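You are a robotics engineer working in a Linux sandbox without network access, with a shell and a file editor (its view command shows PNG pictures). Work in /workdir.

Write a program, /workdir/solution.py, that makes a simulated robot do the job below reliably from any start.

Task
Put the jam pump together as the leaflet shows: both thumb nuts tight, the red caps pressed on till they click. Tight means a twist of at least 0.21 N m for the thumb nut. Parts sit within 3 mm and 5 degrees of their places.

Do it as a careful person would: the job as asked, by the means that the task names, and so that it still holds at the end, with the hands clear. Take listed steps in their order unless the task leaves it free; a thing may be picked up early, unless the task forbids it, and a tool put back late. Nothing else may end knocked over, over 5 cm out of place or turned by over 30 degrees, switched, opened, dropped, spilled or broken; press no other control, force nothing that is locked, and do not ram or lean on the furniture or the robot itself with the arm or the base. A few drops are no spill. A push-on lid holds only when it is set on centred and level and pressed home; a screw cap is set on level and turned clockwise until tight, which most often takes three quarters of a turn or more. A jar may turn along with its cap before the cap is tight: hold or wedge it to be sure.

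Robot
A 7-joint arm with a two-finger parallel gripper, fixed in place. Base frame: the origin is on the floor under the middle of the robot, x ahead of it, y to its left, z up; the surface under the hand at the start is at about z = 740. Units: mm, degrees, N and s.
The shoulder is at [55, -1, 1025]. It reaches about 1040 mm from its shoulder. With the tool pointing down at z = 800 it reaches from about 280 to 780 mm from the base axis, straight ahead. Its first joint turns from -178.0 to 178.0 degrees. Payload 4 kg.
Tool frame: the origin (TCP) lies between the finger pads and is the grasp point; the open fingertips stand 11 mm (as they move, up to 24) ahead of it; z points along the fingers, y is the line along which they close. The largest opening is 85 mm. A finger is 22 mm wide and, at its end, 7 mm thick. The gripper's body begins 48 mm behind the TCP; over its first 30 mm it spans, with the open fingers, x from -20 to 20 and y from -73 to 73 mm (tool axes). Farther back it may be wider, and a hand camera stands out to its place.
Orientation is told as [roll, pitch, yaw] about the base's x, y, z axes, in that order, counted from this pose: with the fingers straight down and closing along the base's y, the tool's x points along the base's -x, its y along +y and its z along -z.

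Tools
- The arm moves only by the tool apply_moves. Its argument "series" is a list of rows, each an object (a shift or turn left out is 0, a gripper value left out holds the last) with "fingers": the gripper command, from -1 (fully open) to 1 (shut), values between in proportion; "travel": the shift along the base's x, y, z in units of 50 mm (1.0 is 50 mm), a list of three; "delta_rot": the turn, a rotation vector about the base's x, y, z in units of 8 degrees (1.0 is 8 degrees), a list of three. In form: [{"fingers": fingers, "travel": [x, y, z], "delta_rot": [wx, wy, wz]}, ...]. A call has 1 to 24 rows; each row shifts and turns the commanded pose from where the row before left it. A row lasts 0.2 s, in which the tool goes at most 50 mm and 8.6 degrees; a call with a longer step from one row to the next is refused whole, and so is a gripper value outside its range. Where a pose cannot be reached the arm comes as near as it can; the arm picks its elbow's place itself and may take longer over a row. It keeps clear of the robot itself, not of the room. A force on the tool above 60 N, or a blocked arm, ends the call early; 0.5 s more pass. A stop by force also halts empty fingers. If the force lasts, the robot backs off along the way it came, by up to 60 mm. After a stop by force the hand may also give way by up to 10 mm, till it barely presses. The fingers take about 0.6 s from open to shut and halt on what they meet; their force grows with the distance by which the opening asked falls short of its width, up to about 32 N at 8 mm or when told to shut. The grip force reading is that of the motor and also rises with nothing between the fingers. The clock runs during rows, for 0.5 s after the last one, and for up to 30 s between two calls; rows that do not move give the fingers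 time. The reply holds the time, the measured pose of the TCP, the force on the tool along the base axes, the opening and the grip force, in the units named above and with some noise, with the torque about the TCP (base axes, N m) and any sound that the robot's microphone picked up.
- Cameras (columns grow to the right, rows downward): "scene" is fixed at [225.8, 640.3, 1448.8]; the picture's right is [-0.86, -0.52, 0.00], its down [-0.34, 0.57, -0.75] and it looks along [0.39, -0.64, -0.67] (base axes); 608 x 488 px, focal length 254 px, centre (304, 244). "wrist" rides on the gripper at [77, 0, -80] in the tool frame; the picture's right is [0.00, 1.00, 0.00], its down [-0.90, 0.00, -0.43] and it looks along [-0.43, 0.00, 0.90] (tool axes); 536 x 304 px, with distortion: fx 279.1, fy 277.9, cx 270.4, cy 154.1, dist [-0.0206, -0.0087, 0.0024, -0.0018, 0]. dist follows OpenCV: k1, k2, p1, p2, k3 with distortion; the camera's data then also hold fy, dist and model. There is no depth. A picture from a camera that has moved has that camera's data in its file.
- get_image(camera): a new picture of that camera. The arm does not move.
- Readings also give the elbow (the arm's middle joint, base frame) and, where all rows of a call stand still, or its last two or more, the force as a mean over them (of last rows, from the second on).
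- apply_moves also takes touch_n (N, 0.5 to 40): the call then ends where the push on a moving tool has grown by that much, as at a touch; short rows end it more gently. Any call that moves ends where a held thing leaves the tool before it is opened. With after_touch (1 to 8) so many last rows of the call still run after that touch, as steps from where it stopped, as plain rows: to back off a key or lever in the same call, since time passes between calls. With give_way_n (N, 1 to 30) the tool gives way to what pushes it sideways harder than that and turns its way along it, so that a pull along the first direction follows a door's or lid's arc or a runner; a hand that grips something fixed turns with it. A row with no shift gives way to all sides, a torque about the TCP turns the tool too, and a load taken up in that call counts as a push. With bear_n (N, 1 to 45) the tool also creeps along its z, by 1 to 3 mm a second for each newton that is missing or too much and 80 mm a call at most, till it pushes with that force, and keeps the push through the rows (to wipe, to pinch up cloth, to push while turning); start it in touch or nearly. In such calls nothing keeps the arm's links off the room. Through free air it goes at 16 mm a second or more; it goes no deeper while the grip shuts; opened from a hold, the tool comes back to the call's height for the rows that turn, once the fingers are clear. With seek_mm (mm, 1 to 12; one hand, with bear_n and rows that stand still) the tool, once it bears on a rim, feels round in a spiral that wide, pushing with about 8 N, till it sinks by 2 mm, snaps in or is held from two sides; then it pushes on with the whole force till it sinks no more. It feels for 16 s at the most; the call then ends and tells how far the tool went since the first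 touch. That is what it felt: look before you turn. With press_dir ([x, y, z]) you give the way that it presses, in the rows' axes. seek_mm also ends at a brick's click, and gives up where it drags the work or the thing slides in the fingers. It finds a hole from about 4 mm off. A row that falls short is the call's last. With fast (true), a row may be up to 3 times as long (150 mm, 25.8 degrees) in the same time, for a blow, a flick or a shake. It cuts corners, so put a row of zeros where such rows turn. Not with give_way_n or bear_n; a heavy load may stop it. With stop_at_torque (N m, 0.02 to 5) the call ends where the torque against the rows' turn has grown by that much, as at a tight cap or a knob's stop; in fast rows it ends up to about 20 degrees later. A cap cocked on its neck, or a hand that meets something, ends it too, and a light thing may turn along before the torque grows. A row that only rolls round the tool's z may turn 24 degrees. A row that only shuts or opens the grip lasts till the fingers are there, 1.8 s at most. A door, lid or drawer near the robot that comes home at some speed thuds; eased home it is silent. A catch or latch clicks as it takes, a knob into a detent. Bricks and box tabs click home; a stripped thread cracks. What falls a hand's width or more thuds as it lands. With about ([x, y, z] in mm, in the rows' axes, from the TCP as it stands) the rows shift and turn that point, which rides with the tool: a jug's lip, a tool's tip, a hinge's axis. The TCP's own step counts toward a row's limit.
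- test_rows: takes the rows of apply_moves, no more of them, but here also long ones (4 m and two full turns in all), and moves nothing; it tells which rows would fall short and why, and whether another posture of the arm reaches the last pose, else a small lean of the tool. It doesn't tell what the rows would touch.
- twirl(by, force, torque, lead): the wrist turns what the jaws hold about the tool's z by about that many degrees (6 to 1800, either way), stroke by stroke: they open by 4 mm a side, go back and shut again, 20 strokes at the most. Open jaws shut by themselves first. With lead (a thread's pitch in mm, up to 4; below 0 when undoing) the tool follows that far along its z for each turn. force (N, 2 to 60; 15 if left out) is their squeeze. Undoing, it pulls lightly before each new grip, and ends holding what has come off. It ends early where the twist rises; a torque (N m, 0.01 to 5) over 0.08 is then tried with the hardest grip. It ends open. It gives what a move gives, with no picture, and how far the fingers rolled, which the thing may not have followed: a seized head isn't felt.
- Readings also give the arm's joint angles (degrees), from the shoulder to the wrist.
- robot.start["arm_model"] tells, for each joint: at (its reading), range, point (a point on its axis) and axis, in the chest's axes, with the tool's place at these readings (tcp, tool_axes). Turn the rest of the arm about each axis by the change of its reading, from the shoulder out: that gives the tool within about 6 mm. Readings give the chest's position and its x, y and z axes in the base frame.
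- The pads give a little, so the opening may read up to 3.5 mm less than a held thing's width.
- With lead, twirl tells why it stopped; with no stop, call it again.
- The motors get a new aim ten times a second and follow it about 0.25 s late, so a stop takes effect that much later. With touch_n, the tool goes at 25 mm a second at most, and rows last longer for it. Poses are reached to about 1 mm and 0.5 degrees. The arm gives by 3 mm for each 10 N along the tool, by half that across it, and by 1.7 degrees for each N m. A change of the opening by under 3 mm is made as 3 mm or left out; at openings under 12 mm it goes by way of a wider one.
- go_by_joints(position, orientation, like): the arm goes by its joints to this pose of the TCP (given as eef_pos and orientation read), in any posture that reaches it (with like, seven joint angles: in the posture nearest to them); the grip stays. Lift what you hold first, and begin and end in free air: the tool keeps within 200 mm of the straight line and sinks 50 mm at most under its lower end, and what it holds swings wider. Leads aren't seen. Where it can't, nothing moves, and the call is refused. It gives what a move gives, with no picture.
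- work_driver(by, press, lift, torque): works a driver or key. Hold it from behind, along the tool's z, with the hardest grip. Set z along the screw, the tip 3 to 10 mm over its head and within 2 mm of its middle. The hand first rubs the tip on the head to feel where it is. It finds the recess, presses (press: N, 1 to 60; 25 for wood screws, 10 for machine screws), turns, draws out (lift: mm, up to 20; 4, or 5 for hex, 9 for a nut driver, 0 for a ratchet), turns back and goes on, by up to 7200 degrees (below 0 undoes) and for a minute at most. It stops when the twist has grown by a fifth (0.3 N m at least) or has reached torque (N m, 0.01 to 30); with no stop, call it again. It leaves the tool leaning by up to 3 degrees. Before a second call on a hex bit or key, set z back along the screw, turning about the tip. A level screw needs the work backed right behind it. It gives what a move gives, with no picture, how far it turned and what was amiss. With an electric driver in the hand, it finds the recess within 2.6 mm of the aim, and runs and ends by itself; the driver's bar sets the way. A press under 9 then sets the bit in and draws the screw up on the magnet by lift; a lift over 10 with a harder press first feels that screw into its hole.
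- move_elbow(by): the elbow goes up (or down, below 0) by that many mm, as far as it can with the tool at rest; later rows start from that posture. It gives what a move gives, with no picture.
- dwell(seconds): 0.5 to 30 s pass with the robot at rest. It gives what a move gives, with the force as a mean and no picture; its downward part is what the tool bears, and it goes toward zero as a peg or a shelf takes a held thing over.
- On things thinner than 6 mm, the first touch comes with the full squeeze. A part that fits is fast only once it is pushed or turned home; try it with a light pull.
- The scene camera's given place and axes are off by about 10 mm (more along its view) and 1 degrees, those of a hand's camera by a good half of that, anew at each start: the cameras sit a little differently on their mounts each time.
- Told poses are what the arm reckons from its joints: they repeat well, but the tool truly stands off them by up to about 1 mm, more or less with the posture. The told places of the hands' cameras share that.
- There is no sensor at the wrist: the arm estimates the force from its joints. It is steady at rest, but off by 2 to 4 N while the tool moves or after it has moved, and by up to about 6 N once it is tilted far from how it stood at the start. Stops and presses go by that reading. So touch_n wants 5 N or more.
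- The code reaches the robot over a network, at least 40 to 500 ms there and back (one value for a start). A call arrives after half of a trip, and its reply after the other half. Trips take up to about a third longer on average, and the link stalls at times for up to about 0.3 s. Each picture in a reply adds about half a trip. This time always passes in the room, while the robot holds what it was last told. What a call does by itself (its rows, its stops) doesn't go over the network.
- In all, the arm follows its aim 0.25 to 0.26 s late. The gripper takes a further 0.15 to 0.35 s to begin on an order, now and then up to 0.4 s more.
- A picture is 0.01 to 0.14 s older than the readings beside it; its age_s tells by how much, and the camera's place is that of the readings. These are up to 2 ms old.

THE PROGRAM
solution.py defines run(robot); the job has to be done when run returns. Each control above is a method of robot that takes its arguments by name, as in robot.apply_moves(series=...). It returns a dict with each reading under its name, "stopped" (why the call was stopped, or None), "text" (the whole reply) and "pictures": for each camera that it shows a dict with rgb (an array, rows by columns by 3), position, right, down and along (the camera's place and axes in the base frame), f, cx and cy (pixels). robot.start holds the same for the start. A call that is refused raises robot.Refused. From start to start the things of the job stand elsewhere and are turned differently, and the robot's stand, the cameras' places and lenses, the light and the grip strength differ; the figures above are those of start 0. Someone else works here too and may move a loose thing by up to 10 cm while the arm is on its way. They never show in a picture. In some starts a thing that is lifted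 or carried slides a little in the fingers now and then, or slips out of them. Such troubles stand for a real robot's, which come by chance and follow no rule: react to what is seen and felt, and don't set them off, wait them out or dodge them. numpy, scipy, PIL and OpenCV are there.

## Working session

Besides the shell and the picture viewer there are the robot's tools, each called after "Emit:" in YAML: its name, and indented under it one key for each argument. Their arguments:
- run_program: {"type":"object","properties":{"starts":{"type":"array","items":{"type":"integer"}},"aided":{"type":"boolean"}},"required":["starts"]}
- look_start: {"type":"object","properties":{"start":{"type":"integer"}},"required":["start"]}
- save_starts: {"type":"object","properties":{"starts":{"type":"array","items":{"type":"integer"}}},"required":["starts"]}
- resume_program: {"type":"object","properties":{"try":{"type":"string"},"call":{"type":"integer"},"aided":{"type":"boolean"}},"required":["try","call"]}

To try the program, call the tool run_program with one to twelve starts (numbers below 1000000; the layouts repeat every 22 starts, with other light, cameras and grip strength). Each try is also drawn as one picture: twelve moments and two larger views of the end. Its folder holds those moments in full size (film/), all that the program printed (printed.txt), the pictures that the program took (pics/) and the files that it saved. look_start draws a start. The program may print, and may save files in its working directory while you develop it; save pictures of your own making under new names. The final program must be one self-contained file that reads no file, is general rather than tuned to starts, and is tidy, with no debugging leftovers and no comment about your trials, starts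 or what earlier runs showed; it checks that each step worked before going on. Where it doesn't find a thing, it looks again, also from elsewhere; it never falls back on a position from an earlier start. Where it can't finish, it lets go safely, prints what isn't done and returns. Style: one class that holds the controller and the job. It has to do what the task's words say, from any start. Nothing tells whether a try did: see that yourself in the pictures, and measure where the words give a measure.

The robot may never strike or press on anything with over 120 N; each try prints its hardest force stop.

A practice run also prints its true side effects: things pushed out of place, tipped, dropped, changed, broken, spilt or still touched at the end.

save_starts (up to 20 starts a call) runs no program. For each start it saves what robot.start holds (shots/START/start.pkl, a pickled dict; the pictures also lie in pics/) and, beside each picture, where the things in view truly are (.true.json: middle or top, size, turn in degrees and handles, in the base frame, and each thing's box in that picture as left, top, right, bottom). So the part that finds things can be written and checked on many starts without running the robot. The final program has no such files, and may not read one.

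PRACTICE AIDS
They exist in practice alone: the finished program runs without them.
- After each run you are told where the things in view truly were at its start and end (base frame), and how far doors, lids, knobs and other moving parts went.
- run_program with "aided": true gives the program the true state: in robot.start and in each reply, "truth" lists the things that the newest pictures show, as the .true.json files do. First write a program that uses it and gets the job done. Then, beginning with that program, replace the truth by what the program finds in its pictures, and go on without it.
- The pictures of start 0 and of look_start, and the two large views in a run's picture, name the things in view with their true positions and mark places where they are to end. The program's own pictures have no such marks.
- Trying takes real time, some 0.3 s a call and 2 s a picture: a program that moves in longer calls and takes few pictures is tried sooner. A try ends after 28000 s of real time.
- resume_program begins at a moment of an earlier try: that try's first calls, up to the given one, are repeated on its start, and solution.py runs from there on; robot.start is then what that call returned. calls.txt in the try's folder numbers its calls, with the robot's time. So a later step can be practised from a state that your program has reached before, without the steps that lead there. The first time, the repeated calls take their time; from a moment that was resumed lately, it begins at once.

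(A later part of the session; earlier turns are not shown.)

```bash
cd /workdir; cat src/50_survey.py
```

```text
    # ------------------------------------------------------------ looking

    def look(self):
        """Takes a picture with the hand camera."""
        picture = self.command("get_image", camera="wrist")["pictures"]["wrist"]
        self.tool = pose(self.tool[:3, 3], camera_pose(picture)[:3, :3] @ self.told_mount[:3, :3].T)
        view = new_view(picture, self.tool @ self.mount)
        self.balance = table_balance(view.rgb) if self.balance is None else self.balance
        view.rgb *= self.balance
        view.tool, view.fingers = self.tool, [new_thing("fingers", self.tool, finger_shape(self.gap))]
        return view

    def look_at(self, target, distance, side=0.0, lean=0.0):
        self.travel(self.viewpoint(np.asarray(target, float), distance, side, lean))
        return self.look()

    def find_station(self):
        """Finds the blue seat plate; its frame, with y away from the robot, tells where the kit is."""
        picture = self.robot.start["pictures"]["scene"]
        scene = new_view(picture, camera_pose(picture))
        scene.rgb *= table_balance(scene.rgb)
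        blue = sorted(patches(scene, colour_mask(scene, "blue"), self.table + 24, 5), key=lambda p: -p.area)
        arms = [p.middle - self.shoulder for p in blue if 30 < p.width < 110 and p.length < 300]
        hints = [heading(arm) for arm in arms if 350 < norm(arm[:2]) < 850][:1]
        for bearing in hints + [heading(self.tool[:3, 3] - self.shoulder), 0, -45, -90, 45, 90]:
            R = turn(Z, bearing) @ turn(Y, -30) @ turn(Z, 180) @ FINGERS_DOWN
            self.go_by_joints(pose(np.r_[self.shoulder[:2], self.table + 360] + turn(Z, bearing) @ X * 480, R))
            self.set_opening(0)
            self.balance = None
            view = self.look()
            for patch in patches(view, colour_mask(view, "blue"), self.table + 24):
                if 200 < patch.length < 260 and 42 < patch.width < 75:
                    R = turn(Z, patch.heading)
                    R = R if R[:, 1] @ (patch.middle - self.shoulder) > 0 else turn(Z, 180) @ R
                    self.station = pose(np.r_[patch.middle[:2], self.table], R)
                    return view
        raise RuntimeError("the pump kit was not found")

    def calibrate(self, things, views, reaches=(5, 5, 4, 3, 3, 2, 1.5), height_spread=2.0, pads=True):
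        """Fits the camera's mount, the table's height and the places of things on it to the pictures.
        Once the mount is roughly known, the shut pads in the pictures pin it down near the TCP.
        """
        spread = np.r_[6, 6, 6, np.radians((0.7, 0.7, 0.7)), height_spread, np.tile((20, 20, 0.2), len(things))]
        for reach in reaches:
            stiffness, pull = np.diag(spread ** -2.0), np.zeros(len(spread))
            for view in views:
                for i, thing in enumerate(things + [new_thing("shut pads", view.tool)] * pads):
                    points, offsets, weights, gains = match_edges(view, thing, self.things, reach)
                    J, own = np.zeros((len(points), len(spread))), gains @ view.T[:3, :3]
                    J[:, :6] = np.c_[-own, -np.cross(to_local(view.T, points), own)]
                    if i < len(things):
                        spins = np.cross(points - thing.T[:3, 3], gains)[:, 2]
                        J[:, 6], J[:, 7 + 3 * i:10 + 3 * i] = gains[:, 2], np.c_[gains[:, :2], spins]
                    stiffness, pull = stiffness + J.T @ (J * weights[:, None]), pull + J.T @ (weights * offsets)
            step = np.linalg.solve(stiffness, pull)
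            self.mount, self.table = self.mount @ nudged(np.eye(4), step[:6]), self.table + step[6]
            for thing, (x, y, spin) in zip(things, step[7:].reshape(-1, 3)):
                thing.T = nudged(thing.T, np.array([x, y, step[6], 0, 0, spin]))
            for view in views:
                view.T = view.tool @ self.mount

    def find_fixture(self, kind, views, near, reach, R=np.eye(3)):
        """Finds a thing that stands on the table about in line with the kit, within reach of a place in it."""
        evidences = [evidence(view, kind, self.things, self.table) for view in views]
        shifts, found = grid(reach, 5), []
        for spin in np.arange(-21, 22, 3):
            thing = new_thing(kind, self.station @ pose((*near, 0), turn(Z, spin) @ R))
            quality = support(thing, evidences, shifts, sharp=False)
            thing.T, thing.quality = shifted(thing.T, shifts[quality.argmax()]), quality.max()
            found.append(thing)
        thing = max(found, key=lambda t: t.quality)
        fit(thing, views, self.things, ON_LEVEL)
        self.things.append(thing)
        return thing

    def read_kit(self, views):
        seat = new_thing("seat plate", self.station @ pose(Z * 14))
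        self.things = [seat]
        self.calibrate([seat], views, (26, 18, 12, 8, 6, 4, 3, 2), pads=False)
        self.station = pose(np.r_[seat.T[:2, 3], self.table], seat.T[:3, :3])
        self.body = self.find_fixture("body", views[::2], (0, -100), 90)
        self.station = self.body.T @ pose(Y * 100)
        self.rack = self.find_fixture("rack", views[::2], (-250, -60), 130)
        self.calibrate([seat, self.rack, self.body], views)
        self.station = self.body.T @ pose(Y * 100)
        self.find_fixture("mat", views[:4], (250, -60), 130)
        self.find_fixture("rest", views[::2], (0, 45), 90)
        leaflet = self.find_fixture("leaflet", views, (0, 155), 110, turn(X, 64))
        self.things[-1] = new_thing("leaflet stand", leaflet.T)
        self.things += [new_thing("next station", self.station), new_thing("wall", self.station)]

    def overview(self):
        """Pictures of the whole station from above."""
        self.opening, views = 0, []
        for across, away, tilt in OVERVIEWS:
            R = self.station[:3, :3] @ turn(Z, 90) @ turn(Y, -tilt) @ turn(Z, 180) @ FINGERS_DOWN
            self.travel(self.raised(pose(to_world(self.station, (across, away, 400)) - R @ self.mount[:3, 3], R), 0))
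            views.append(self.look())
        return views

    def feel(self, point, leeway=7.0):
        """Touches a surface with the shut fingers. Gives how far it lies above a point."""
        self.opening = 0
        self.travel(self.pointing_down_at(point + Z * leeway, 0))
        left = self.advance(-Z * (leeway + 7), push=5, mm=2)
        height = self.tool[2, 3] - fingertip(0) - point[2]
        self.back_off(20)
        if left < 1.5:
            raise RuntimeError("nothing is felt where it should be")
        return height

    def feel_height(self, views):
        """Touches the top of the pump body and calibrates the camera again with the height that was felt."""
        error = self.feel(to_world(self.body.T, (25, 0, 46)))
        if abs(error) < 4:
            self.table += error
            for thing in self.things:
                thing.T = shifted(thing.T, Z * error)
            self.calibrate([*self.of_kind("seat plate"), self.rack, self.body], views, (2, 1.5, 1.5), 1e-3)
            self.station = self.body.T @ pose(Y * 100)

    def survey(self):
        """Finds the kit, calibrates the camera on it and finds the loose parts."""
        views = [self.find_station()]
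        self.things = [new_thing("leaflet", self.station @ pose(Y * 150, turn(X, 50))),
                       new_thing("kit", self.station, [box(1000, 600, 0, 140)]), new_thing("wall", self.station)]
        views += self.overview()
        for across, side, lean in ((-80, 180, 25), (0, 90, 15), (30, 0, 25)):
            target = to_world(self.station, (across, -30, 30))
            views.append(self.look_at(target, 295, heading(self.station[:3, 0]) + side, lean))
        self.read_kit(views)
        self.feel_height(views)
        self.find_parts(views)

    def relief(self, known):
        """A function that gives the height of the known things, or of the table, under shifted points."""
        top = SimpleNamespace(T=self.station @ pose(Z * 1e5, FINGERS_DOWN), f=np.full(2, 5e4),
                              c=np.array([320, 260]), size=np.array([640, 520]))
        rays, depth, _ = render(top, known, self.table)
        heights = top.T[2, 3] + rays[..., 2] * depth

        def under(points, shifts):
            cells = [np.round(project(top, at)).astype(int) @ (1, top.size[0]) for at in (points, points[0] + shifts)]
            return heights.take(cells[0] - cells[0][0] + cells[1][:, None], mode="clip")
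        return under

    def search(self, kind, views, wanted, known, near=None, reach=None):
        """Looks in the pictures for parts of a kind, everywhere or near a place. Gives the best ones first."""
        evidences = [evidence(view, kind, known, self.table) for view in views]
        under, span = self.relief(known), new_thing(kind, None).span
        if near is None:
            cues = np.vstack([e.cues for e in evidences])
            cues = cues[(np.abs(to_local(self.station, cues) - (0, -90, 0)) < (470, 340, 200)).all(1)]
            places = crowds(cues, 0.45 * span + 6, 6 + 2 * wanted if kind in COLOURS else int(4000 / span))
        else:
            places = [near]
        reach, found = reach or 0.35 * span + 14, []
        for stage, turns in enumerate(attitudes(kind)):
            pool = [g for place in places for g in guesses(kind, turns, place, reach, evidences, under)]
            floors = (self.table, self.table + BOARD) if stage < 2 else ()
            for _ in range(wanted + 2 if near is None else 1):
                if pool:
                    first = max(pool, key=lambda g: g.quality)
                    group = sorted((g for g in pool if overlap(g, first)), key=lambda g: -g.quality)
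                    pool = [g for g in pool if not overlap(g, first)]
                    fits = [f for g in group[:4 if near is None else 8] for f in refined(g, evidences, known, floors)]
                    for guess in rocked(max(fits, key=lambda f: f.quality)) if stage and span > 60 else ():
                        fits += refined(guess, evidences, known, ())
                    found += fits
            found.sort(key=lambda part: -part.quality)
            found = [part for i, part in enumerate(found) if not any(overlap(part, other) for other in found[:i])]
            clear = [part for part in found if part.quality > CLEARLY[kind] + 0.1]
            if near is None and len(clear) >= wanted:
                break
            if near is None and stage == 1:
                places = [p for p in places if all(norm((p - middle_of(part))[:2]) > 0.7 * span for part in clear)][:6]
        return found

    def of_kind(self, kind):
        return [thing for thing in self.things if thing.kind == kind]

    def all_but(self, part):
        return [thing for thing in self.things if thing is not part]

    def find_parts(self, views):
        self.things += [new_thing("piston", self.rack.T @ pose((x, CUP_ROW, BOARD))) for x in CUPS]
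        on_rest = to_world(self.of_kind("rest")[0].T, (0, 44, 19))
        self.things += self.search("clamp plate", views, 1, self.things, on_rest, 20)[:1]
        for kind, count in (("yoke bar", 1), ("check valve", 3), ("rod cap", 3), ("thumb nut", 2), ("cylinder", 3)):
            for part in self.search(kind, views, count, self.things)[:count + 3]:
                if len(self.of_kind(kind)) < count and part.quality > 0:
                    self.things.append(part)
                    if part.quality < CLEARLY[kind] + 0.12 and not self.inspect(part):
                        self.things.pop()

    def look_closely(self, part, count=2):
        """Pictures of a part from sides that are far apart and from which little hides it.
        A part with a bore that lies on its side is looked at from its ends.
        """
        place = middle_of(part)
        points = to_world(part.T, hull_of(part.kind))
        sides = heading(self.shoulder - place) + np.arange(0, 360, 30)
        lying = part.kind in BORES and abs(part.T[2, 2]) < 0.6
        lean = 42 if lying else 28
        ways = np.array([turn(Z, side) @ turn(Y, lean) @ Z for side in sides])
        merit = np.array([unhidden(place + 200 * way, points, self.all_but(part)).mean() for way in ways])
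        merit += 1.5 * lying * np.abs(ways @ part.T[:3, 2]) - np.abs(np.abs(wrap(sides - sides[0])) - 60) / 600
        views = []
        for _ in range(count):
            apart = np.abs(wrap(sides - heading((self.tool @ self.mount)[:3, 3] - place)))
            best = np.argmax(merit + np.minimum(apart, 110) / 150 if len(views) == count - 1 else merit - apart / 1500)
            views.append(self.look_at(place, 150 + 0.55 * part.span, sides[best], lean))
        return views

    def inspect(self, part):
        """Looks at a part from close by and fits it anew. Tells whether it is there."""
        views, others = self.look_closely(part), self.all_but(part)
        evidences = [evidence(view, part.kind, others, self.table) for view in views]
        found = self.search(part.kind, views, 1, others, middle_of(part), 22)
        found += refined(part, evidences, others, (bottom_of(part),) if part.level else ())
        clear = [candidate for candidate in found if candidate.quality > CLEARLY[part.kind]]
        if clear:
            best = max(clear, key=lambda seen: seen.quality - 0.007 * norm(middle_of(seen) - middle_of(part)))
            part.T, part.level, part.quality = best.T, best.level, best.quality
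        return bool(clear)

    def follow_rack(self):
        """Finds the rack anew and takes the pistons in it along. Tells whether it was found."""
        place, things = middle_of(self.rack), self.things
        views = [self.look_at(place, 340, heading(self.shoulder - place) + side, 20) for side in (-70, 70)]
        riders = [self.rack] + [piston for piston in self.of_kind("piston") if not piston.fitted]
        self.things = [thing for thing in things if all(thing is not rider for rider in riders)]
        seen = self.find_fixture("rack", views, to_local(self.station, place)[:2], 110)
        self.things, change = things, seen.T @ inv(self.rack.T)
        for rider in riders if seen.quality > 0.7 else ():
            rider.T = change @ rider.T
        return seen.quality > 0.7

    def wider_looks(self, place):
        """Sets of pictures that show ever more: round a place, the whole station, and all of it from lower down."""
        self.opening = 0
        inward = heading(self.shoulder - place)
        yield [self.look_at(np.r_[place[:2], self.table + 20], 330, inward + side, 20) for side in (-90, 0, 90)]
        yield self.overview()
        spots = [(u, v, 20) for v, way in ((-250, 1), (-90, -1), (70, 1)) for u in range(-300 * way, 301 * way, 150 * way)]
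        yield [self.look_at(to_world(self.station, spot), 270, inward + 120 * i, 12) for i, spot in enumerate(spots)]

    def locate(self, kind):
        """A loose part of this kind, just seen from close by. Where one has gone, it is searched for."""
        loose = [part for part in self.of_kind(kind) if not part.fitted]
        place = middle_of(self.body)
        if loose:
            part = min(loose, key=lambda p: norm(middle_of(p) - self.tool[:3, 3]) + 300 * max(p.tries - 1, 0) * (not p.lost))
            if not part.lost and (self.inspect(part) or kind == "piston" and self.follow_rack() and self.inspect(part)):
                return part
            self.things, place = self.all_but(part), middle_of(part)
        for views in self.wider_looks(place):
            for part in self.search(kind, views, 1, self.things)[:3]:
                self.things.append(part)
                if part.quality > 0 and self.inspect(part):
                    return part
                self.things.pop()
        raise LookupError(f"no {kind} can be found")
```

```bash
cd /workdir; cat src/60_handle.py src/70_job.py
```

```text
    # ------------------------------------------------------------ planning a grasp

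    def strain(self, poses, gap):
        """How awkward each tool pose is for the arm: infinite where it is out of reach or in the table."""
        flat, spheres = poses.reshape(-1, 4, 4), hand_spheres(gap)
        costs = np.full(len(flat), np.inf)
        usable = flat[:, 2, 2] < 0.1
        lowest = (flat[usable, 2, :3] @ spheres[:, :3].T - spheres[:, 3]).min(1) + flat[usable, 2, 3]
        usable[usable] = lowest > self.table + 1.2
        for shift in (np.eye(4), pose(-Z * 40)):
            if usable.any():
                usable[usable] = self.reachable(flat[usable] @ shift)
        if usable.any():
            q = np.abs(self.posture(flat[usable])[0])
            limits = np.maximum([35 - q[:, 3], q[:, 4] - 80, q[:, 5] - 105, 25 - q[:, 5], q[:, 6] - 135], 0).sum(0)
            costs[usable] = 0.04 * angle(flat[usable, :3, 2], -Z) + 0.08 * limits
        return costs.reshape(poses.shape[:-2])

    def crowding(self, poses, costs, part, opening, rise):
        """The costs of tool poses, raised by how near the hand gets to things as it comes, grips and rises."""
        width, room = width_of(part.kind), np.where(np.isfinite(costs), 60.0, 0.0)
        for gap, back, up in ((width, 0, 0), (opening, 0, 0), (opening, 18, 0), (opening, 40, 0),
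                              (width, 0, rise / 2), (width, 0, rise)):
            free = room > 0.7
            if free.any():
                moved = pose(Z * up) @ poses[free] @ pose(-Z * back)
                room[free] = np.minimum(room[free], self.hand_room(moved, gap, (part,))) * self.reachable(moved)
        return np.where(room > 0.7, costs + 0.6 * np.maximum(4.5 - room, 0) ** 2, np.inf)

    def plan(self, part, goals, drops, entry):
        """The best grasp that takes a part to one of the goals, or to one of the drops above it; None if none does."""
        (grips, taken, spans, costs), width = grips_of(part.kind), width_of(part.kind)
        costs = costs + np.random.default_rng(part.tries).random(len(costs)) * min(2 * part.tries, 6)
        ends, drops = np.vstack([pose(Z * drop) @ goals for drop in drops]), np.repeat(drops, len(goals))
        takes, leaves = part.T @ symmetries_of(part.kind) @ taken[:, None], ends @ grips[:, None]
        take_costs, leave_costs = self.strain(takes, width), self.strain(leaves, width) + 0.5 * (drops - drops.min())
        bounds = costs + take_costs.min(1) + leave_costs.min(1)
        best, least = None, np.inf
        for i in np.argsort(bounds)[:600]:
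            if bounds[i] >= least - 1:
                break
            leaving = self.crowding(leaves[i], leave_costs[i], part, width + 9, entry + 14)
            if costs[i] + take_costs[i].min() + leaving.min() >= least - 1:
                continue
            taking = self.crowding(takes[i], take_costs[i], part, spans[i] + 9, 25) + 0.2 * self.effort(takes[i])
            if spans[i] > width + 3:
                taking[self.part_room(part, pose(Z * 5) @ takes[i] @ inv(grips[i])) < 0] = np.inf
            a = taking.argmin()
            roll = self.posture(leaves[i])[0][:, 6] - self.posture(takes[i])[0][a, 6]
            b = (leaving + np.abs(roll) / 200).argmin()
            if costs[i] + taking[a] + leaving[b] < least:
                least = costs[i] + taking[a] + leaving[b]
                best = SimpleNamespace(grasp=takes[i, a], span=spans[i], grip=inv(grips[i]), drop=drops[b],
                                       goal=shifted(ends[b], -Z * drops[b]), cost=least)
        return best

    def free_spots(self, part):
        """Two places on the table, well within reach, that have room for a part and the hand."""
        spots = to_world(self.station, list(product(range(-330, 391, 20), range(-310, -29, 20), [0])))
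        room = self.clearance(spots + Z * 3, part.span / 2 + 25, (part,), table=False)
        costs = (0.03 * norm(spots - middle_of(part), axis=1) - room
                 + 0.2 * np.abs(norm((spots - self.shoulder)[:, :2], axis=1) - 480))
        first = spots[costs.argmin()]
        return first, spots[np.argmin(costs + 100 * (norm(spots - first, axis=1) < 120))]

    def spare_poses(self, part, tilt):
        """Poses in which a part, tilted by so many degrees, rests on free spots of the table."""
        ways, poses = (90, -90) if tilt % 180 else (0,) if is_round(part) else (90, 45, 135), []
        for spot, way in product(self.free_spots(part), ways):
            there = new_thing(part.kind, pose(R=turn(Z, heading(spot - self.shoulder) + way) @ turn(Y, tilt)))
            there.T[:3, 3] = spot - np.r_[middle_of(there)[:2], bottom_of(there)]
            poses += list(there.T @ spins_of(part.kind)[::12 if tilt % 180 else 1])
        return np.array(poses)

    def plan_detour(self, part):
        """A grasp that sets a part on a free spot of the table, as nearly upright as one grasp allows."""
        for tilt in (0, 90, 180) if is_round(part) else (0,):
            plan = self.plan(part, self.spare_poses(part, tilt), (0,), 0)
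            if plan:
                return plan
        return None

    # ------------------------------------------------------------ handling

    def sighted(self, part):
        """Looks whether a part is still under the hand. Gives the small shift with which it shows from here."""
        shifts = grid(4, 0.5)
        quality = support(part, [evidence(self.look(), part.kind, self.all_but(part), self.table)], shifts)
        quality -= 0.03 * norm(shifts, axis=1)
        if quality.max() < 0.02 - 0.07 * part.tries:
            raise RuntimeError("the part is no longer where it was")
        return shifts[quality.argmax()]

    def pick(self, part, plan):
        width = width_of(part.kind)
        way_in = [plan.grasp @ pose(-Z * back) for back in (40, 18, 0)]
        self.opening = opening = max((min(plan.span + extra, WIDEST) for extra in (20, 14, 9)),
                                     key=lambda gap: min(self.hand_room(way_in, gap, (part,)).min(), 3))
        part.tries += 1
        self.travel(way_in[0])
        shift = self.sighted(part)
        if norm(shift) > 0.8:
            plan.grasp = shifted(plan.grasp, shift)
            self.move(shifted(self.aim, shift))
        if self.advance(plan.grasp[:3, 2] * 40) > 2.5:
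            self.back_off()
            raise RuntimeError("the fingers met something on their way in")
        self.settle(plan.grasp, Z * fingertip(width), mm=0.8)
        self.set_opening(0)
        if not width - 4 < self.gap < width + 2.5:
            self.set_opening(opening)
            self.back_off()
            raise RuntimeError("the fingers did not close on the part")
        pivot, closing = self.pad_point(), self.tool[:3, 1]
        part.T = pose(pivot, turn_between(plan.grasp[:3, 1], closing)) @ pose(-pivot) @ plan.grasp @ plan.grip
        part.grip = inv(self.tool) @ shifted(part.T, closing * (closing @ (pivot - part.T[:3, 3])))
        self.measure_grip(part, self.look(), along=2, down=0, swing=0 if part.level else 2)
        self.held = part
        self.lift(part)

    def lift(self, part):
        """Raises the held part a little; one that is on the pump is levelled and drawn up until it is clear."""
        goal, pivot = shifted(self.aim, Z * 25), pose(self.pad_point())
        if (np.abs(to_local(self.body.T, middle_of(part))[:2]) < (114, 20)).all() and abs(part.T[2, 2]) > 0.9:
            goal = pose(Z * 25) @ pivot @ pose(R=turn_between(part.T[:3, 2] * part.T[2, 2], Z)) @ inv(pivot) @ self.aim
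            higher = np.array([shifted(goal, Z * up) for up in range(0, 101, 10)])
            goals = goal, higher[(self.part_room(part, higher @ part.grip) > 3).argmax()]
        else:
            goals = goal,
        for goal in goals:
            if self.ease(goal, push=18) > 12:
                self.let_go()
                raise RuntimeError("the part is stuck")

    def pad_point(self):
        """About where the pads hold a part."""
        return to_world(self.tool, Z * (fingertip(self.gap) - 6))

    def measure_grip(self, part, view, along, down, swing):
        """Finds how a part sits between the pads, given about how far it may have slid and swung there."""
        closing, pivot, before = self.tool[:3, 1], self.pad_point(), self.tool @ part.grip
        level = unit(np.cross(closing, Z))
        seen = evidence(view, part.kind, [], self.table)
        seen.doubt -= seen.doubt.min()
        slides = np.array(list(product(np.arange(-4 * along, 4 * along + 0.1, 0.5), np.arange(0, 3 * down + 0.1, 0.5))))
        shifts, doubts = slides @ (level, -Z), np.abs(slides) @ (0.02 / np.maximum((along, down), 0.1))
        found = []
        for degrees in np.arange(-4 * swing, 4 * swing + 0.1, 2):
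            part.T = pose(pivot, turn(closing, degrees)) @ pose(-pivot) @ before
            quality = support(part, [seen], shifts, sharp=False) - doubts - 0.01 * abs(degrees)
            found.append((quality.max(), shifted(part.T, shifts[quality.argmax()])))
        part.T = max(found, key=lambda pair: pair[0])[1]
        turns = closing * swing * part.span / 500, level * swing * (0 if is_round(part) else 0.6)
        fit(part, [view], [], freedom((level * along / 4, closing * 0.3, Z * down / 6), turns), (4, 3, 3, 2, 1.5), pivot)
        part.grip = inv(self.tool) @ part.T

    def carry(self, part, goal):
        """Takes the held part to a pose in free air and looks at how it is held there."""
        self.travel(goal @ inv(part.grip))
        view = self.look()
        self.measure_grip(part, view, along=0.5, down=min(part.span / 14, 3), swing=5 * (part.span > 45))
        return view

    def let_go(self):
        part, self.held = self.held, None
        part.T = self.tool @ part.grip
        self.set_opening(self.gap + 9)
        self.back_off()

    def set_down(self, part, goal):
        self.carry(part, shifted(goal, Z * 25))
        self.move(shifted(goal, Z * 20) @ inv(part.grip))
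        self.advance(-Z * 21, push=5, mm=3)
        self.let_go()
        part.level = False

    def drag_out(self, part):
        """Sets the shut fingertips on a part that cannot be gripped and draws it to where there is more room."""
        part.tries += 1
        top = np.r_[middle_of(part)[:2], to_world(part.T, hull_of(part.kind))[:, 2].max()]
        room = np.array([self.part_room(part, [shifted(part.T, way * mm + Z) for way in RING], table=False)
                         for mm in (5, 15, 25, 35)])
        merit = np.minimum(room, 15).sum(0) + 20 * np.minimum(room.min(0), 0) + 12 * RING @ unit(self.shoulder - top)
        way = RING[merit.argmax()]
        poses = np.array([pose(top, turn(np.cross(Z, side), lean) @ turn(Z, spin) @ FINGERS_DOWN)
                          for side in RING for lean in range(0, 51, 10) for spin in range(0, 360, 15)])
        poses = poses @ pose(-Z * fingertip(0))
        room = np.min([self.hand_room(pose(shift) @ poses, 0, (part,)) for shift in (Z * 2, Z * 15, way * 35)], 0)
        costs = np.where(room < 0, np.inf, self.strain(poses, 0) + 8 * np.abs(poses[:, 2, 0]) - 2 * np.minimum(room, 4))
        if costs.min() == np.inf:
            raise RuntimeError("the part cannot be reached where it is")
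        self.opening = 0
        above = shifted(poses[costs.argmin()], Z * 15)
        self.travel(above @ pose(-Z * 40))
        self.advance(above[:3, 2] * 40)
        self.advance(-Z * 17, push=5, mm=2)
        self.move(shifted(self.aim, -Z * 1.5))
        self.move(shifted(self.aim, way * 35), mm=4, touch_n=15)
        self.back_off()
        part.T, part.level = shifted(part.T, way * 20), False

    def move_aside(self, part):
        """Takes a part to a free spot. Where a loose neighbour leaves no room for the fingers, that goes first."""
        plan = self.plan_detour(part)
        hull = to_world(part.T, hull_of(part.kind))
        for other in self.all_but(part):
            if not plan and is_loose(other) and distance_to(other.shape, to_local(other.T, hull)).min() < 35:
                other.lost = not self.inspect(other)
                plan = self.plan_detour(part)
                if not plan and not other.lost:
                    plan = self.plan_detour(other)
                    part = other if plan else part
        if plan:
            self.pick(part, plan)
            self.set_down(part, plan.goal)
            part.tries -= 1
        else:
            self.drag_out(part)

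    def put_away(self):
        """Sets whatever the hand holds down on a free spot, as nearly upright as the way it is held allows."""
        part = self.held
        part.T = self.tool @ part.grip
        for tilt in (0, 90, 180, 20, 45, 135) if is_round(part) else (0, 10, -10, 25, -25):
            goals = self.spare_poses(part, tilt)
            poses = goals @ inv(part.grip)
            costs = self.crowding(poses, self.strain(poses, self.gap), part, self.gap + 9, 25)
            if costs.min() < np.inf:
                return self.set_down(part, goals[np.argmin(costs + 0.2 * self.effort(poses))])
        raise RuntimeError("the part cannot be set down")

    # ------------------------------------------------------------ the job

    def insert(self, part, step, slot, plan):
        """Lines the held part up over its place and slides it in, trying a little to each side if it catches."""
        guide = min((thing for thing in self.of_kind(step.guide) if thing.fitted or thing is self.body),
                    key=lambda thing: norm(thing.T[:2, 3] - slot[:2, 3]))
        along = 0 if is_round(guide) else to_local(self.body.T, slot[:3, 3])[0]
        goal = plan.goal
        for offset in [0 * X] + [turn(Z, 130 * i) @ slot[:3, 0] * (1.2 + 0.3 * i) for i in range(3)]:
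            view = self.carry(part, shifted(goal, Z * (step.entry + 14)))
            seen = new_thing(guide.kind, guide.T)
            fit(seen, [view], self.all_but(guide), freedom((0.3 * X, 0.3 * Y), (0.05 * Z,)), (2.5, 1.5, 1.5))
            goal = pose(np.r_[to_world(seen.T, X * along)[:2], goal[2, 3]], goal[:3, :3])
            above = shifted(goal, offset + Z * (step.entry + 4)) @ inv(part.grip)
            depth = step.entry + 4 - plan.drop
            if not self.reachable([above])[0] or self.hand_room([shifted(above, -Z * depth)], self.gap)[0] < -2.5:
                raise RuntimeError("the part has shifted too far in the fingers")
            self.settle(above, part.grip[:3, 3], degrees=2 if is_round(part) else 0.25)
            start = self.aim
            if self.ease(shifted(start, -Z * depth)) < 2.5 + depth / 7:
                self.let_go()
                part.T = pose(np.r_[goal[:2, 3], slot[2, 3] + THREAD * (part.kind == "thumb nut")], slot[:3, :3])
                part.level, part.tries = True, 0
                return
            self.ease(start, push=18)
        raise RuntimeError("the part does not go in")

    def screw(self, nut, degrees):
        """Turns a nut down its stud by so many degrees. Tells whether it got tight before that, which
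        three strokes in a row have to show, since the arm's estimate of the twist is rough.
        """
        width, stroke = width_of(nut.kind), degrees / np.ceil(degrees / 280)
        grasp = pose(nut.T[:3, 3] + Z * (8 + fingertip(width)), FINGERS_DOWN)
        grasp = grasp @ pose(R=turn(Z, self.posture(grasp[None])[0][0, 6] - stroke / 2))
        self.opening = width + 11
        self.travel(shifted(grasp, Z * 30))
        self.settle(shifted(grasp, Z * 16))
        if self.advance(-Z * 16) > 2.5:
            self.back_off()
            raise RuntimeError("the fingers do not get round the nut")
        refusals = 0
        for _ in range(24):
            self.set_opening(0)
            twist = float(np.clip(0.012 * self.reply["gripper_force"], TIGHT + 0.05, 2 * TIGHT))
            by, pace = (60, 8) if refusals else (min(stroke, degrees), 20)
            rolled = self.roll(by, PITCH, pace, stop_at_torque=twist)
            refusals = refusals + 1 if self.reply["stopped"] else 0
            degrees -= rolled
            nut.T = shifted(nut.T, -Z * rolled * PITCH / 360)
            self.set_opening(width + 11)
            if refusals == 3 or degrees < 5 and not refusals:
                break
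            self.roll(-rolled)
        self.back_off()
        return refusals == 3

    def run_down(self, nut, slot):
        """Turns a nut until it is felt to stand just over the clamp plate."""
        for _ in range(4):
            height = self.feel(to_world(slot, Z * nut.height), THREAD + 4)
            nut.T[2, 3] = slot[2, 3] + height
            if -3 < height < 1.4:
                return
            if height > 0:
                self.screw(nut, (min(height, THREAD) - 0.8) / PITCH * 360)
        raise RuntimeError("the nut does not run down its stud")

    def tighten_nuts(self):
        """Tightens the nuts in turn, since one alone would lever the clamp plate up. Tells whether both are tight."""
        nuts = sorted(self.of_kind("thumb nut"), key=lambda nut: norm(nut.T[:3, 3] - self.tool[:3, 3]))
        tight = []
        while len(tight) < 8 and tight[-3:] != [True] * 3:
            nut = nuts[len(tight) % 2]
            nut.T[2, 3] = top_of(self.of_kind("clamp plate")[0]) + 0.5
            tight.append(self.screw(nut, 270 if tight else 150))
        return all(tight[-3:])

    def press(self, cap):
        """Presses on a cap with the shut fingers until it has clicked and is firmly home."""
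        self.opening = 0
        above = self.pointing_down_at(to_world(cap.T, Z * (cap.height + 7)), 0)
        self.travel(shifted(above, Z * 15))
        self.settle(above, mm=1)
        self.advance(-Z * 12, push=6, mm=1.5)
        for _ in range(10):
            self.move(shifted(self.aim, -Z * 2.5), mm=1.3, rest=2)
            if self.force[2] > (24 if self.clicked else 38):
                break
        self.back_off(50)
        if not self.clicked:
            raise RuntimeError("the cap did not click")

    def sits_at(self, part, slot):
        """Whether a part, as last seen, is in its place; nuts and caps may still have some way down to go."""
        tilt = angle(part.T[:3, 2], Z)
        tilt = min(tilt, 180 - tilt) if len(part.shape) == 1 else tilt
        miss = middle_of(part) - to_world(slot, Z * part.height / 2)
        miss[2] -= np.clip(miss[2], 0, {"thumb nut": THREAD, "rod cap": 2.5}.get(part.kind, 0))
        return norm(miss) < 3 and tilt < 1.5 + 220 / part.span

    def check(self, part, slot):
        """Looks whether a part that was just fitted is in its place."""
        views, others = [self.look(), *self.look_closely(part, 1)], self.all_but(part)
        evidences = [evidence(view, part.kind, others, self.table) for view in views]
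        best = max(refined(part, evidences, others, (bottom_of(part),)), key=lambda candidate: candidate.quality)
        part.quality = best.quality
        if best.quality < 0.5 * CLEARLY[part.kind] or not self.sits_at(best, slot):
            raise RuntimeError("the part is not seen in its place")
        part.T = best.T

    def too_near(self, part):
        """Whether a loose part is in the way of the growing pump, or would be shut in by it."""
        pump = new_thing("pump", self.body.T, [box(230, 56, 44, 150), box(130, 28, 44, 180)])
        room = distance_to(pump.shape, to_local(pump.T, to_world(part.T, hull_of(part.kind)))).min()
        self.things.append(pump)
        shut_in = room < 70 and part.kind in ("thumb nut", "yoke bar", "rod cap") and not self.plan_detour(part)
        self.things.pop()
        return room < 2 or shut_in

    def clear_round_pump(self):
        """Moves one part that is too near the body to a free spot. Tells whether there was none."""
        for part in list(self.things):
            if is_loose(part) and part.tries < 2 and self.too_near(part):
                part.lost = not self.inspect(part)
                if not part.lost:
                    self.move_aside(part)
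                return False
        return True

    def attempt(self, step, slot):
        """Takes a part one move nearer to its place. Tells whether it is there now."""
        part = self.locate(step.kind)
        if not self.sits_at(part, slot):
            plan = self.plan(part, slot @ spins_of(step.kind), step.drops, step.entry)
            if not plan:
                self.move_aside(part)
                return False
            self.pick(part, plan)
            self.insert(part, step, slot, plan)
        self.check(part, slot)
        if step.kind == "thumb nut":
            self.run_down(part, slot)
        if step.kind == "rod cap":
            self.press(part)
        part.fitted = True
        return True

    def persist(self, kind, action):
        """Repeats an action until it tells that it is done."""
        for _ in range(12):
            if self.reply["t"] > TIME_LIMIT:
                break
            try:
                if self.held:
                    self.put_away()
                self.straighten_arm()
                if action():
                    return
            except RuntimeError as trouble:
                print(f"{kind}: {trouble}")
        raise RuntimeError(f"a {kind} could not be fitted")

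    def withdraw(self):
        """Lets go of anything that is held and takes the hand well away from the pump."""
        try:
            if self.held:
                self.put_away()
            self.travel(self.raised(self.aim, self.table + 330))
        except RuntimeError as trouble:
            print(f"The hand could not withdraw: {trouble}")

    def run(self):
        undone = [(step, x) for step in STEPS for x in step.places]
        try:
            self.survey()
            self.persist("loose part", self.clear_round_pump)
            while undone:
                (step, x), self.clicked = undone[0], False
                self.persist(step.kind, lambda: self.attempt(step, self.body.T @ pose((x, 0, step.z))))
                if step.kind == "thumb nut" and x == step.places[-1]:
                    self.persist(step.kind, self.tighten_nuts)
                undone.pop(0)
        except (RuntimeError, LookupError) as trouble:
            print(f"Stopped: {trouble}. Not done: {', '.join(step.kind for step, _ in undone)}.")
        else:
            print("The jam pump is together, the nuts are tight and the caps have clicked.")
        self.withdraw()


def run(robot):
    JamPumpJob(robot).run()
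```

```bash
cd /workdir; cat src/30_image.py
```

```text
# ---------------------------------------------------------------- things and pictures

def new_thing(kind, T, shape=None):
    """A solid at the pose T. While it is held, grip is its pose in the tool frame."""
    shape = shape or SHAPES[kind]
    height = max(p.z1 for p in shape)
    return SimpleNamespace(kind=kind, T=T, shape=shape, height=height, radius=bounding_radius(shape),
                           span=np.hypot(height, 2 * max(p.hx for p in shape)), quality=0.0, level=True,
                           fitted=False, lost=False, tries=0, grip=None)


def is_loose(thing):
    return thing.kind in CLEARLY and not thing.fitted and not thing.lost


def middle_of(thing):
    return to_world(thing.T, Z * thing.height / 2)


def bottom_of(part):
    return to_world(part.T, hull_of(part.kind))[:, 2].min()


def top_of(thing):
    return thing.T[2, 3] + max(thing.T[2, 2], 0) * thing.height + norm(thing.T[2, :2]) * thing.radius


def camera_pose(picture):
    axes = np.column_stack([picture["right"], picture["down"], picture["along"]])
    return pose(picture["position"], Rotation.from_matrix(axes).as_matrix())


def new_view(picture, T):
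    """A picture freed of its distortion, with the camera's pose T."""
    f, c = np.array([picture["f"], picture.get("fy", picture["f"])]), np.array([picture["cx"], picture["cy"]])
    rgb = np.asarray(picture["rgb"], np.float32)
    if "dist" in picture:
        K = np.array([[f[0], 0, c[0]], [0, f[1], c[1]], [0, 0, 1]])
        maps = cv2.initUndistortRectifyMap(K, np.array(picture["dist"]), None, K, rgb.shape[1::-1], cv2.CV_32FC1)
        rgb = np.clip(cv2.remap(rgb, *maps, cv2.INTER_CUBIC, borderMode=cv2.BORDER_REPLICATE), 0, 255)
    return SimpleNamespace(rgb=rgb, T=T, f=f, c=c, size=np.array(rgb.shape[1::-1]), tool=None, fingers=[], cache={})


def project(view, points):
    q = to_local(view.T, points)
    return q[..., :2] / np.maximum(q[..., 2:], 1.0) * view.f + view.c


def rays_of(view, pixels):
    flat = (np.asarray(pixels, float) - view.c) / view.f
    return unit(np.concatenate([flat, np.ones(flat.shape[:-1] + (1,))], -1) @ view.T[:3, :3].T)


def on_level(view, pixels, z):
    """Where the rays through pixels meet the level z."""
    rays, eye = rays_of(view, pixels), view.T[:3, 3]
    return eye + rays * (z - eye[2]) / np.minimum(rays[..., 2:], -0.05)


def colour_mask(view, colour):
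    """Where a picture that is balanced on the table has this colour."""
    if colour not in view.cache:
        rgb = cv2.GaussianBlur(view.rgb, (0, 0), 0.7) + 4
        chroma = -np.diff(np.log(rgb), axis=2)
        if colour == "black":
            mask = (rgb.mean(2) < 0.5 * np.percentile(rgb, 65)) & (norm(chroma, axis=2) < 0.27)
        else:
            hue, spread = HUES[colour]
            mask = (np.abs(wrap(heading(chroma) - hue)) < spread) & (norm(chroma, axis=2) > 0.24)
        view.cache[colour] = mask.astype(np.uint8)
    return view.cache[colour]


def table_balance(rgb):
    """Gains that turn the table, which fills most of the picture, into a middle grey."""
    pixels = np.asarray(rgb, np.float32).reshape(-1, 3)
    low, high = np.percentile(pixels.sum(1), (45, 90))
    return 150 / np.maximum(np.median(pixels[(pixels.sum(1) >= low) & (pixels.sum(1) <= high)], 0), 1)


def patches(view, mask, z, least=12):
    """For each patch of a mask, seen as lying on the level z: its middle, length, width, heading and area."""
    found = []
    for contour in cv2.findContours(mask, cv2.RETR_EXTERNAL, cv2.CHAIN_APPROX_NONE)[0]:
        if cv2.contourArea(contour) >= least:
            flat = on_level(view, contour[:, 0], z)[:, :2].astype(np.float32)
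            middle, (a, b), way = cv2.minAreaRect(flat)
            found.append(SimpleNamespace(middle=np.r_[middle, z], length=max(a, b), width=min(a, b),
                                         heading=way + 90 * (b > a), area=cv2.contourArea(flat)))
    return found


def grown(image, pixels):
    return cv2.dilate(image, cv2.getStructuringElement(cv2.MORPH_ELLIPSE, (2 * pixels + 1,) * 2))


def thin_edges(view):
    """The picture's edges, one pixel wide, as cosine and sine of twice the angle of their normals."""
    if "edges" not in view.cache:
        tone = np.log(cv2.GaussianBlur(view.rgb, (0, 0), 0.8) + 25)
        gx, gy = cv2.Scharr(tone, -1, 1, 0) / 32, cv2.Scharr(tone, -1, 0, 1) / 32
        doubled = np.dstack([(gx * gx - gy * gy).sum(2), 2 * (gx * gy).sum(2)])
        strength, way = np.sqrt(norm(doubled, axis=2)), np.radians(heading(doubled)) / 2
        rows, columns = np.indices(strength.shape, np.float32)
        beside = [cv2.remap(strength, columns + s * np.cos(way), rows + s * np.sin(way), cv2.INTER_LINEAR)
                  for s in (-1, 1, -3, 3)]
        relief = strength - np.minimum(beside[2], beside[3]) - np.median(strength)
        weight = np.clip((relief - 0.006) / 0.025, 0, 1) * (strength >= np.maximum(beside[0], beside[1]))
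        view.cache["edges"] = (unit(doubled) * weight[..., None]).astype(np.float32)
    return view.cache["edges"]


def spread_edges(edges, blur):
    field = cv2.GaussianBlur(edges, (0, 0), blur) * np.float32(2.7 * blur)
    return field / np.maximum(norm(field, axis=2, keepdims=True), 1)


def render(view, things, table):
    """For each pixel: its ray, how far it gets, and the index of the thing that it meets (-1: the table)."""
    eye, rays = view.T[:3, 3], rays_of(view, np.dstack(np.meshgrid(*map(np.arange, view.size))))
    depth = (table - eye[2]) / np.minimum(rays[..., 2], -0.05)
    owner = np.full(depth.shape, -1)
    for index, thing in enumerate(things):
        for p in thing.shape:
            corners = product((p.x - p.hx, p.x + p.hx), (p.y - (p.hy or p.hx), p.y + (p.hy or p.hx)), (p.z0, p.z1))
            pixels = project(view, to_world(thing.T, list(corners)))
            (left, top), (right, bottom) = np.clip([pixels.min(0), pixels.max(0) + 2], 0, view.size).astype(int)
            window = np.s_[top:bottom, left:right]
            hit = cast([p], to_local(thing.T, eye), rays[window].reshape(-1, 3) @ thing.T[:3, :3])
            hit = hit.reshape(depth[window].shape)
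            owner[window][hit < depth[window]] = index
            depth[window] = np.minimum(depth[window], hit)
    return rays, depth, owner


def own_edges(view, thing, step):
    """The edges that a thing does not hide itself: points, pixels, outward normals, kinds and weights."""
    eye = to_local(thing.T, view.T[:3, 3])
    edges = outline(thing.shape, eye, step)
    sight = edges[:, :3] - eye
    edges = edges[cast(thing.shape, eye, unit(sight)) > norm(sight, axis=1) - 0.8]
    points = to_world(thing.T, edges[:, :3])
    pixels = project(view, points)
    along, outward = (project(view, points + 0.1 * edges[:, k:k + 3] @ thing.T[:3, :3].T) - pixels for k in (3, 6))
    normals = unit(along)[:, ::-1] * (1, -1)
    normals[(normals * outward).sum(1) < 0] *= -1
    kinds, lengths = edges[:, 9].astype(int), norm(along, axis=1) * to_local(view.T, points)[:, 2] / (0.1 * view.f[0])
    return points, pixels, normals, kinds, EDGE_WEIGHTS[kinds] * np.clip(1.1 * lengths, 0, 1.2)


def unhidden(eye, points, things):
    """Which points none of the things hides from the eye."""
    rays, distance, seen = unit(points - eye), norm(points - eye, axis=1), np.ones(len(points), bool)
    for thing in things:
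        near = seen & (norm(np.cross(thing.T[:3, 3] - eye, rays), axis=1) < thing.radius)
        if near.any():
            seen[near] = cast(thing.shape, to_local(thing.T, eye), rays[near] @ thing.T[:3, :3]) > distance[near] - 3
    return seen


def in_sight(view, points, others):
    """Which points lie in the picture and are not hidden by other things."""
    pixels = project(view, points)
    return ((pixels > 4) & (pixels < view.size - 5)).all(1) & unhidden(view.T[:3, 3], points, others)


def match_edges(view, thing, others, reach):
    """Looks, up to reach pixels to both sides of each visible edge of a thing, for the edge in the picture.

    Gives the points, their offsets and weights, and by how many pixels a shift of a point moves its edge.
    """
    step = 3 * norm(view.T[:3, 3] - middle_of(thing)) / view.f[0]
    edges = own_edges(view, thing, step)
    hiding = [] if thing.kind == "shut pads" else [other for other in (*view.fingers, *others) if other is not thing]
    seen = in_sight(view, edges[0], hiding)
    points, pixels, normals, kinds, weights = (column[seen] for column in edges)
    if not seen.any():
        return points, np.zeros(0), np.zeros(0), points
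    across = np.arange(-reach - 1.5, reach + 1.6, 0.5)
    lines = (pixels[:, None] + across[:, None] * normals[:, None]).astype(np.float32)
    along = (normals[:, None, ::-1] * (1, -1)).astype(np.float32)
    profile = sum(cv2.remap(view.rgb, lines + s * along, None, cv2.INTER_CUBIC, borderMode=cv2.BORDER_REPLICATE)
                  for s in (-1, 0, 1)) / 3
    rise, across = profile[:, 4:] - profile[:, :-4], across[3:-3]
    slope = norm(rise, axis=2)
    if thing.kind == "cylinder":
        slope[(rise.sum(2) > 0) & np.isin(kinds, (RIM, MOUTH))[:, None]] = 0  # its end is a bright ring
    if thing.kind == "seat plate" and reach > 5:
        slope[rise[..., 0] - rise[..., 2] < 15] = 0  # the blue ends there
    peaks = slope[:, 1:-1] * (slope[:, 1:-1] >= slope[:, 2:]) * (slope[:, 1:-1] > slope[:, :-2])
    best = (np.sqrt(peaks) * np.exp(-0.5 * (across / reach) ** 2)).argmax(1)
    before, peak, after = (slope[np.arange(len(best)), best + k] for k in range(3))
    weights *= np.clip((peak - 8) / 30, 0, 1) * (peaks.max(1) > 0)
    offsets = (across[best] + 0.25 * (before - after) / np.minimum(before - 2 * peak + after, -1e-3)) * (weights > 0)
    q, scaled = to_local(view.T, points), normals * view.f
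    gains = np.c_[scaled, -(scaled * q[:, :2]).sum(1) / q[:, 2]] / q[:, 2:] @ view.T[:3, :3].T
    return points, offsets, weights / (1 + (offsets / (0.35 * reach)) ** 2), gains


def freedom(shifts=(), turns=()):
    """Ways in which a fit may move a thing: vectors as long as the likely shift (mm) or turn (degrees)."""
    return np.array([np.r_[s, 0, 0, 0] for s in shifts] + [np.r_[0, 0, 0, np.radians(t)] for t in turns]).T


ON_LEVEL = freedom((20 * X, 20 * Y), (10 * Z,))
FREE = freedom(20 * np.eye(3), 20 * np.eye(3))


def fit(thing, views, others, ways, reaches=(4, 2.5, 1.5, 1.5), pivot=None):
    """Moves a thing, in the given ways about a pivot, until its edges lie on those in the pictures."""
    frame = pose(middle_of(thing) if pivot is None else pivot)
    start, amounts = inv(frame) @ thing.T, np.zeros(ways.shape[1])
    for reach in reaches:
        centre = frame[:3, 3] + (ways @ amounts)[:3]
        stiffness, pull = np.eye(len(amounts)), -amounts
        for view in views:
            points, offsets, weights, gains = match_edges(view, thing, others, reach)
            J = np.c_[gains, np.cross(points - centre, gains)] @ ways
            stiffness, pull = stiffness + J.T @ (J * weights[:, None]), pull + J.T @ (weights * offsets)
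        amounts = amounts + np.linalg.solve(stiffness, pull)
        thing.T = nudged(frame, ways @ amounts) @ start


def evidence(view, kind, known, table):
    """What a picture says about where a thing of this kind may be, once the known things are taken out."""
    rays, depth, owner = render(view, [*known, *view.fingers], table)
    eye = view.T[:3, 3]
    explained = np.isin(owner, [len(known)] + [i for i, t in enumerate(known) if t.kind in (kind, *OFF_LIMITS)])
    explained = explained.astype(np.uint8)
    coloured = colour_mask(view, COLOURS[kind]) * (1 - grown(explained, 2)) if kind in COLOURS else None
    for thing in known if coloured is None else ():
        points, pixels, *_ = own_edges(view, thing, 1.5 * norm(eye - middle_of(thing)) / view.f[0])
        columns, rows = np.clip(np.round(pixels), 0, view.size - 1).astype(int).T
        seen = grown(depth, 1)[rows, columns] > norm(points - eye, axis=1) - 4
        explained[rows[seen], columns[seen]] = 1
    likely = np.ones_like(explained) if coloured is None else grown(coloured, 3)
    edges = thin_edges(view) * (likely * (1 - 0.8 * grown(explained, 1)))[..., None].astype(np.float32)
    cue = norm(edges, axis=2) > 0.7 if coloured is None else grown(1 - coloured, 2) == 0
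    depth[[0, -1]], depth[:, [0, -1]] = 0, 0
    cue &= depth > 0
    return SimpleNamespace(view=view, depth=depth, doubt=0.6 - 0.35 * likely, cues=eye + rays[cue] * depth[cue, None],
                           rough=spread_edges(edges, 2.0), sharp=spread_edges(edges, 0.9))


def pixels_of(e, points, shifts):
    """For shifted points: their rows and columns in the picture of some evidence, and whether they show there."""
    view = e.view
    q = to_local(view.T, points).astype(np.float32) + (shifts @ view.T[:3, :3]).astype(np.float32)[:, None]
    at = tuple(np.clip(q[..., k] / np.maximum(q[..., 2], 1) * view.f[k] + view.c[k] + 0.5, 0, view.size[k] - 1)
               .astype(int) for k in (1, 0))
    return at, e.depth[at] > np.sqrt(np.einsum("ijk,ijk->ij", q, q)) - 5


def dark_mouth(thing, e, shifts):
    """For each shift of a thing: how clearly its bore, if the camera looks into it, is darker than its end."""
    radius, ends = BORES.get(thing.kind, (0, ()))
    for z in ends:
        facing = unit(to_local(thing.T, e.view.T[:3, 3]) - Z * z)[2] * (1 if z else -1)
        if facing > 0.15:
            (bore, _), (end, seen) = (pixels_of(e, to_world(thing.T, RING * r + Z * z), shifts)
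                                      for r in (0.85 * radius - 1.5, radius + 2))
            contrast = np.log((e.view.rgb[end].sum(2) + 30) / (e.view.rgb[bore].sum(2) + 30))
            return ((np.clip(contrast / 0.4, -1, 1) - 0.5) * seen).mean(1) * min(2.5 * facing, 1)
    return 0


def support(thing, evidences, shifts=np.zeros((1, 3)), sharp=True):
    """For each shift of a thing: how well the pictures bear out its edges; clutter gives about 0."""
    step = max(thing.radius / (25 if sharp else 12), 2 if sharp else 3)
    score, shown = np.zeros((2, len(shifts)))
    for e in evidences:
        points, _, normals, _, weights = own_edges(e.view, thing, step)
        at, seen = pixels_of(e, points, shifts)
        doubled = np.c_[normals[:, 0] ** 2 - normals[:, 1] ** 2, 2 * normals[:, 0] * normals[:, 1]]
        agreement = np.einsum("ijk,jk->ij", (e.sharp if sharp else e.rough)[at], doubled)
        score += ((agreement - e.doubt[at]) * seen) @ weights * step / (3.5 * thing.span)
        score += 0.22 * dark_mouth(thing, e, shifts)
        shown += seen.mean(1)
    return (score - 0.08) / (shown + 0.4)


def is_round(thing):
    return thing.shape[0].hy is None


def attitudes(kind):
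    """The ways in which a part can stand, lie and lean, as three lists."""
    def around(tilts, step, span=360, axis=Y):
        return [turn(Z, way) @ turn(axis, tilt) for tilt in tilts for way in np.arange(0, span, step)]

    if SHAPES[kind][0].hy is not None:
        step = 360 / SHAPES[kind][0].hx
        return around([0], step, 180), around([90], step, 180, X), around((5, 11, 20), step)
    if kind == "cylinder":
        return around([0], 360), around([90], 10, 180), around((14, 30, 45, 60, 75), 15)
    if kind == "piston":
        return around([0], 360), around([96], 8), around((8, 18, 30, 45, 60, 80, 110), 10)
    return around([0], 360), around([180], 360) + around([90], 20), around((22, 45, 68, 112, 135, 158), 30)


def crowds(points, radius, most):
    """The middles of the groups of points that cover most ground."""
    points = points[np.unique(np.round(points[:, :2] / 3), axis=0, return_index=True)[1]]
    middles = []
    while len(points) and len(middles) < most:
        counts = KDTree(points[:, :2]).query_ball_point(points[::3, :2], 0.8 * radius, return_length=True)
        if counts.max() < 5:
            break
        near = norm(points[:, :2] - points[3 * counts.argmax(), :2], axis=1) < radius
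        middles.append(points[near].mean(0))
        points = points[~near]
    return middles


def overlap(part, other):
    """Whether two fits of the same kind are so close that they must be one part."""
    return distance_to(part.shape, to_local(part.T, np.r_[middle_of(other)[:2], middle_of(part)[2]])) < 6


def nearest(evidences, place, reach=20):
    """The few pictures that show a place best."""
    points = place + grid(reach, 0.7 * reach)
    showing = [e for e in evidences if in_sight(e.view, points, e.view.fingers).mean() > 0.4]
    return sorted(showing, key=lambda e: norm(e.view.T[:3, 3] - place))[:4]


def guesses(kind, turns, place, reach, evidences, under):
    """For each turn: where, within reach of a place, a part that rests on the relief is borne out best."""
    evidences = nearest(evidences, place, reach)
    shifts = grid(reach, norm(evidences[0].view.T[:3, 3] - place) / 90) if evidences else None
    for R in turns if evidences else ():
        part = new_thing(kind, pose(R=R))
        part.T[:3, 3] = place - middle_of(part)
        hull = to_world(part.T, hull_of(kind))
        hull = hull[hull[:, 2] < place[2] + part.height / 4]
        hull -= 2.5 * unit((hull - place) * (1, 1, 0))
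        resting = shifts + (under(hull, shifts) - hull[:, 2]).max(1, keepdims=True) * Z
        quality = support(part, evidences, resting, sharp=False)
        part.T, part.quality = shifted(part.T, resting[quality.argmax()]), quality.max()
        yield part


def refined(guess, evidences, known, floors):
    """A guess fitted freely, and fitted as resting level on each floor, which gets the benefit of the doubt."""
    evidences = nearest(evidences, middle_of(guess))
    bottom = bottom_of(guess)
    lifts = {0} | {round(floor - bottom, 1) for floor in floors if abs(floor - bottom) < 10} if floors else set()
    for lift in (None, *lifts):
        part = new_thing(guess.kind, shifted(guess.T, Z * (lift or 0)))
        part.level = lift is not None
        fit(part, [e.view for e in evidences], known, ON_LEVEL if part.level else FREE)
        part.quality = support(part, evidences)[0] + 0.06 * part.level
        yield part


def rocked(part):
    """Copies of a part, each tipped a little about its middle to another side."""
    pivot = pose(Z * part.height / 2)
    return [new_thing(part.kind, part.T @ pivot @ pose(R=turn(axis, 5)) @ inv(pivot)) for axis in RING[::2]]
```

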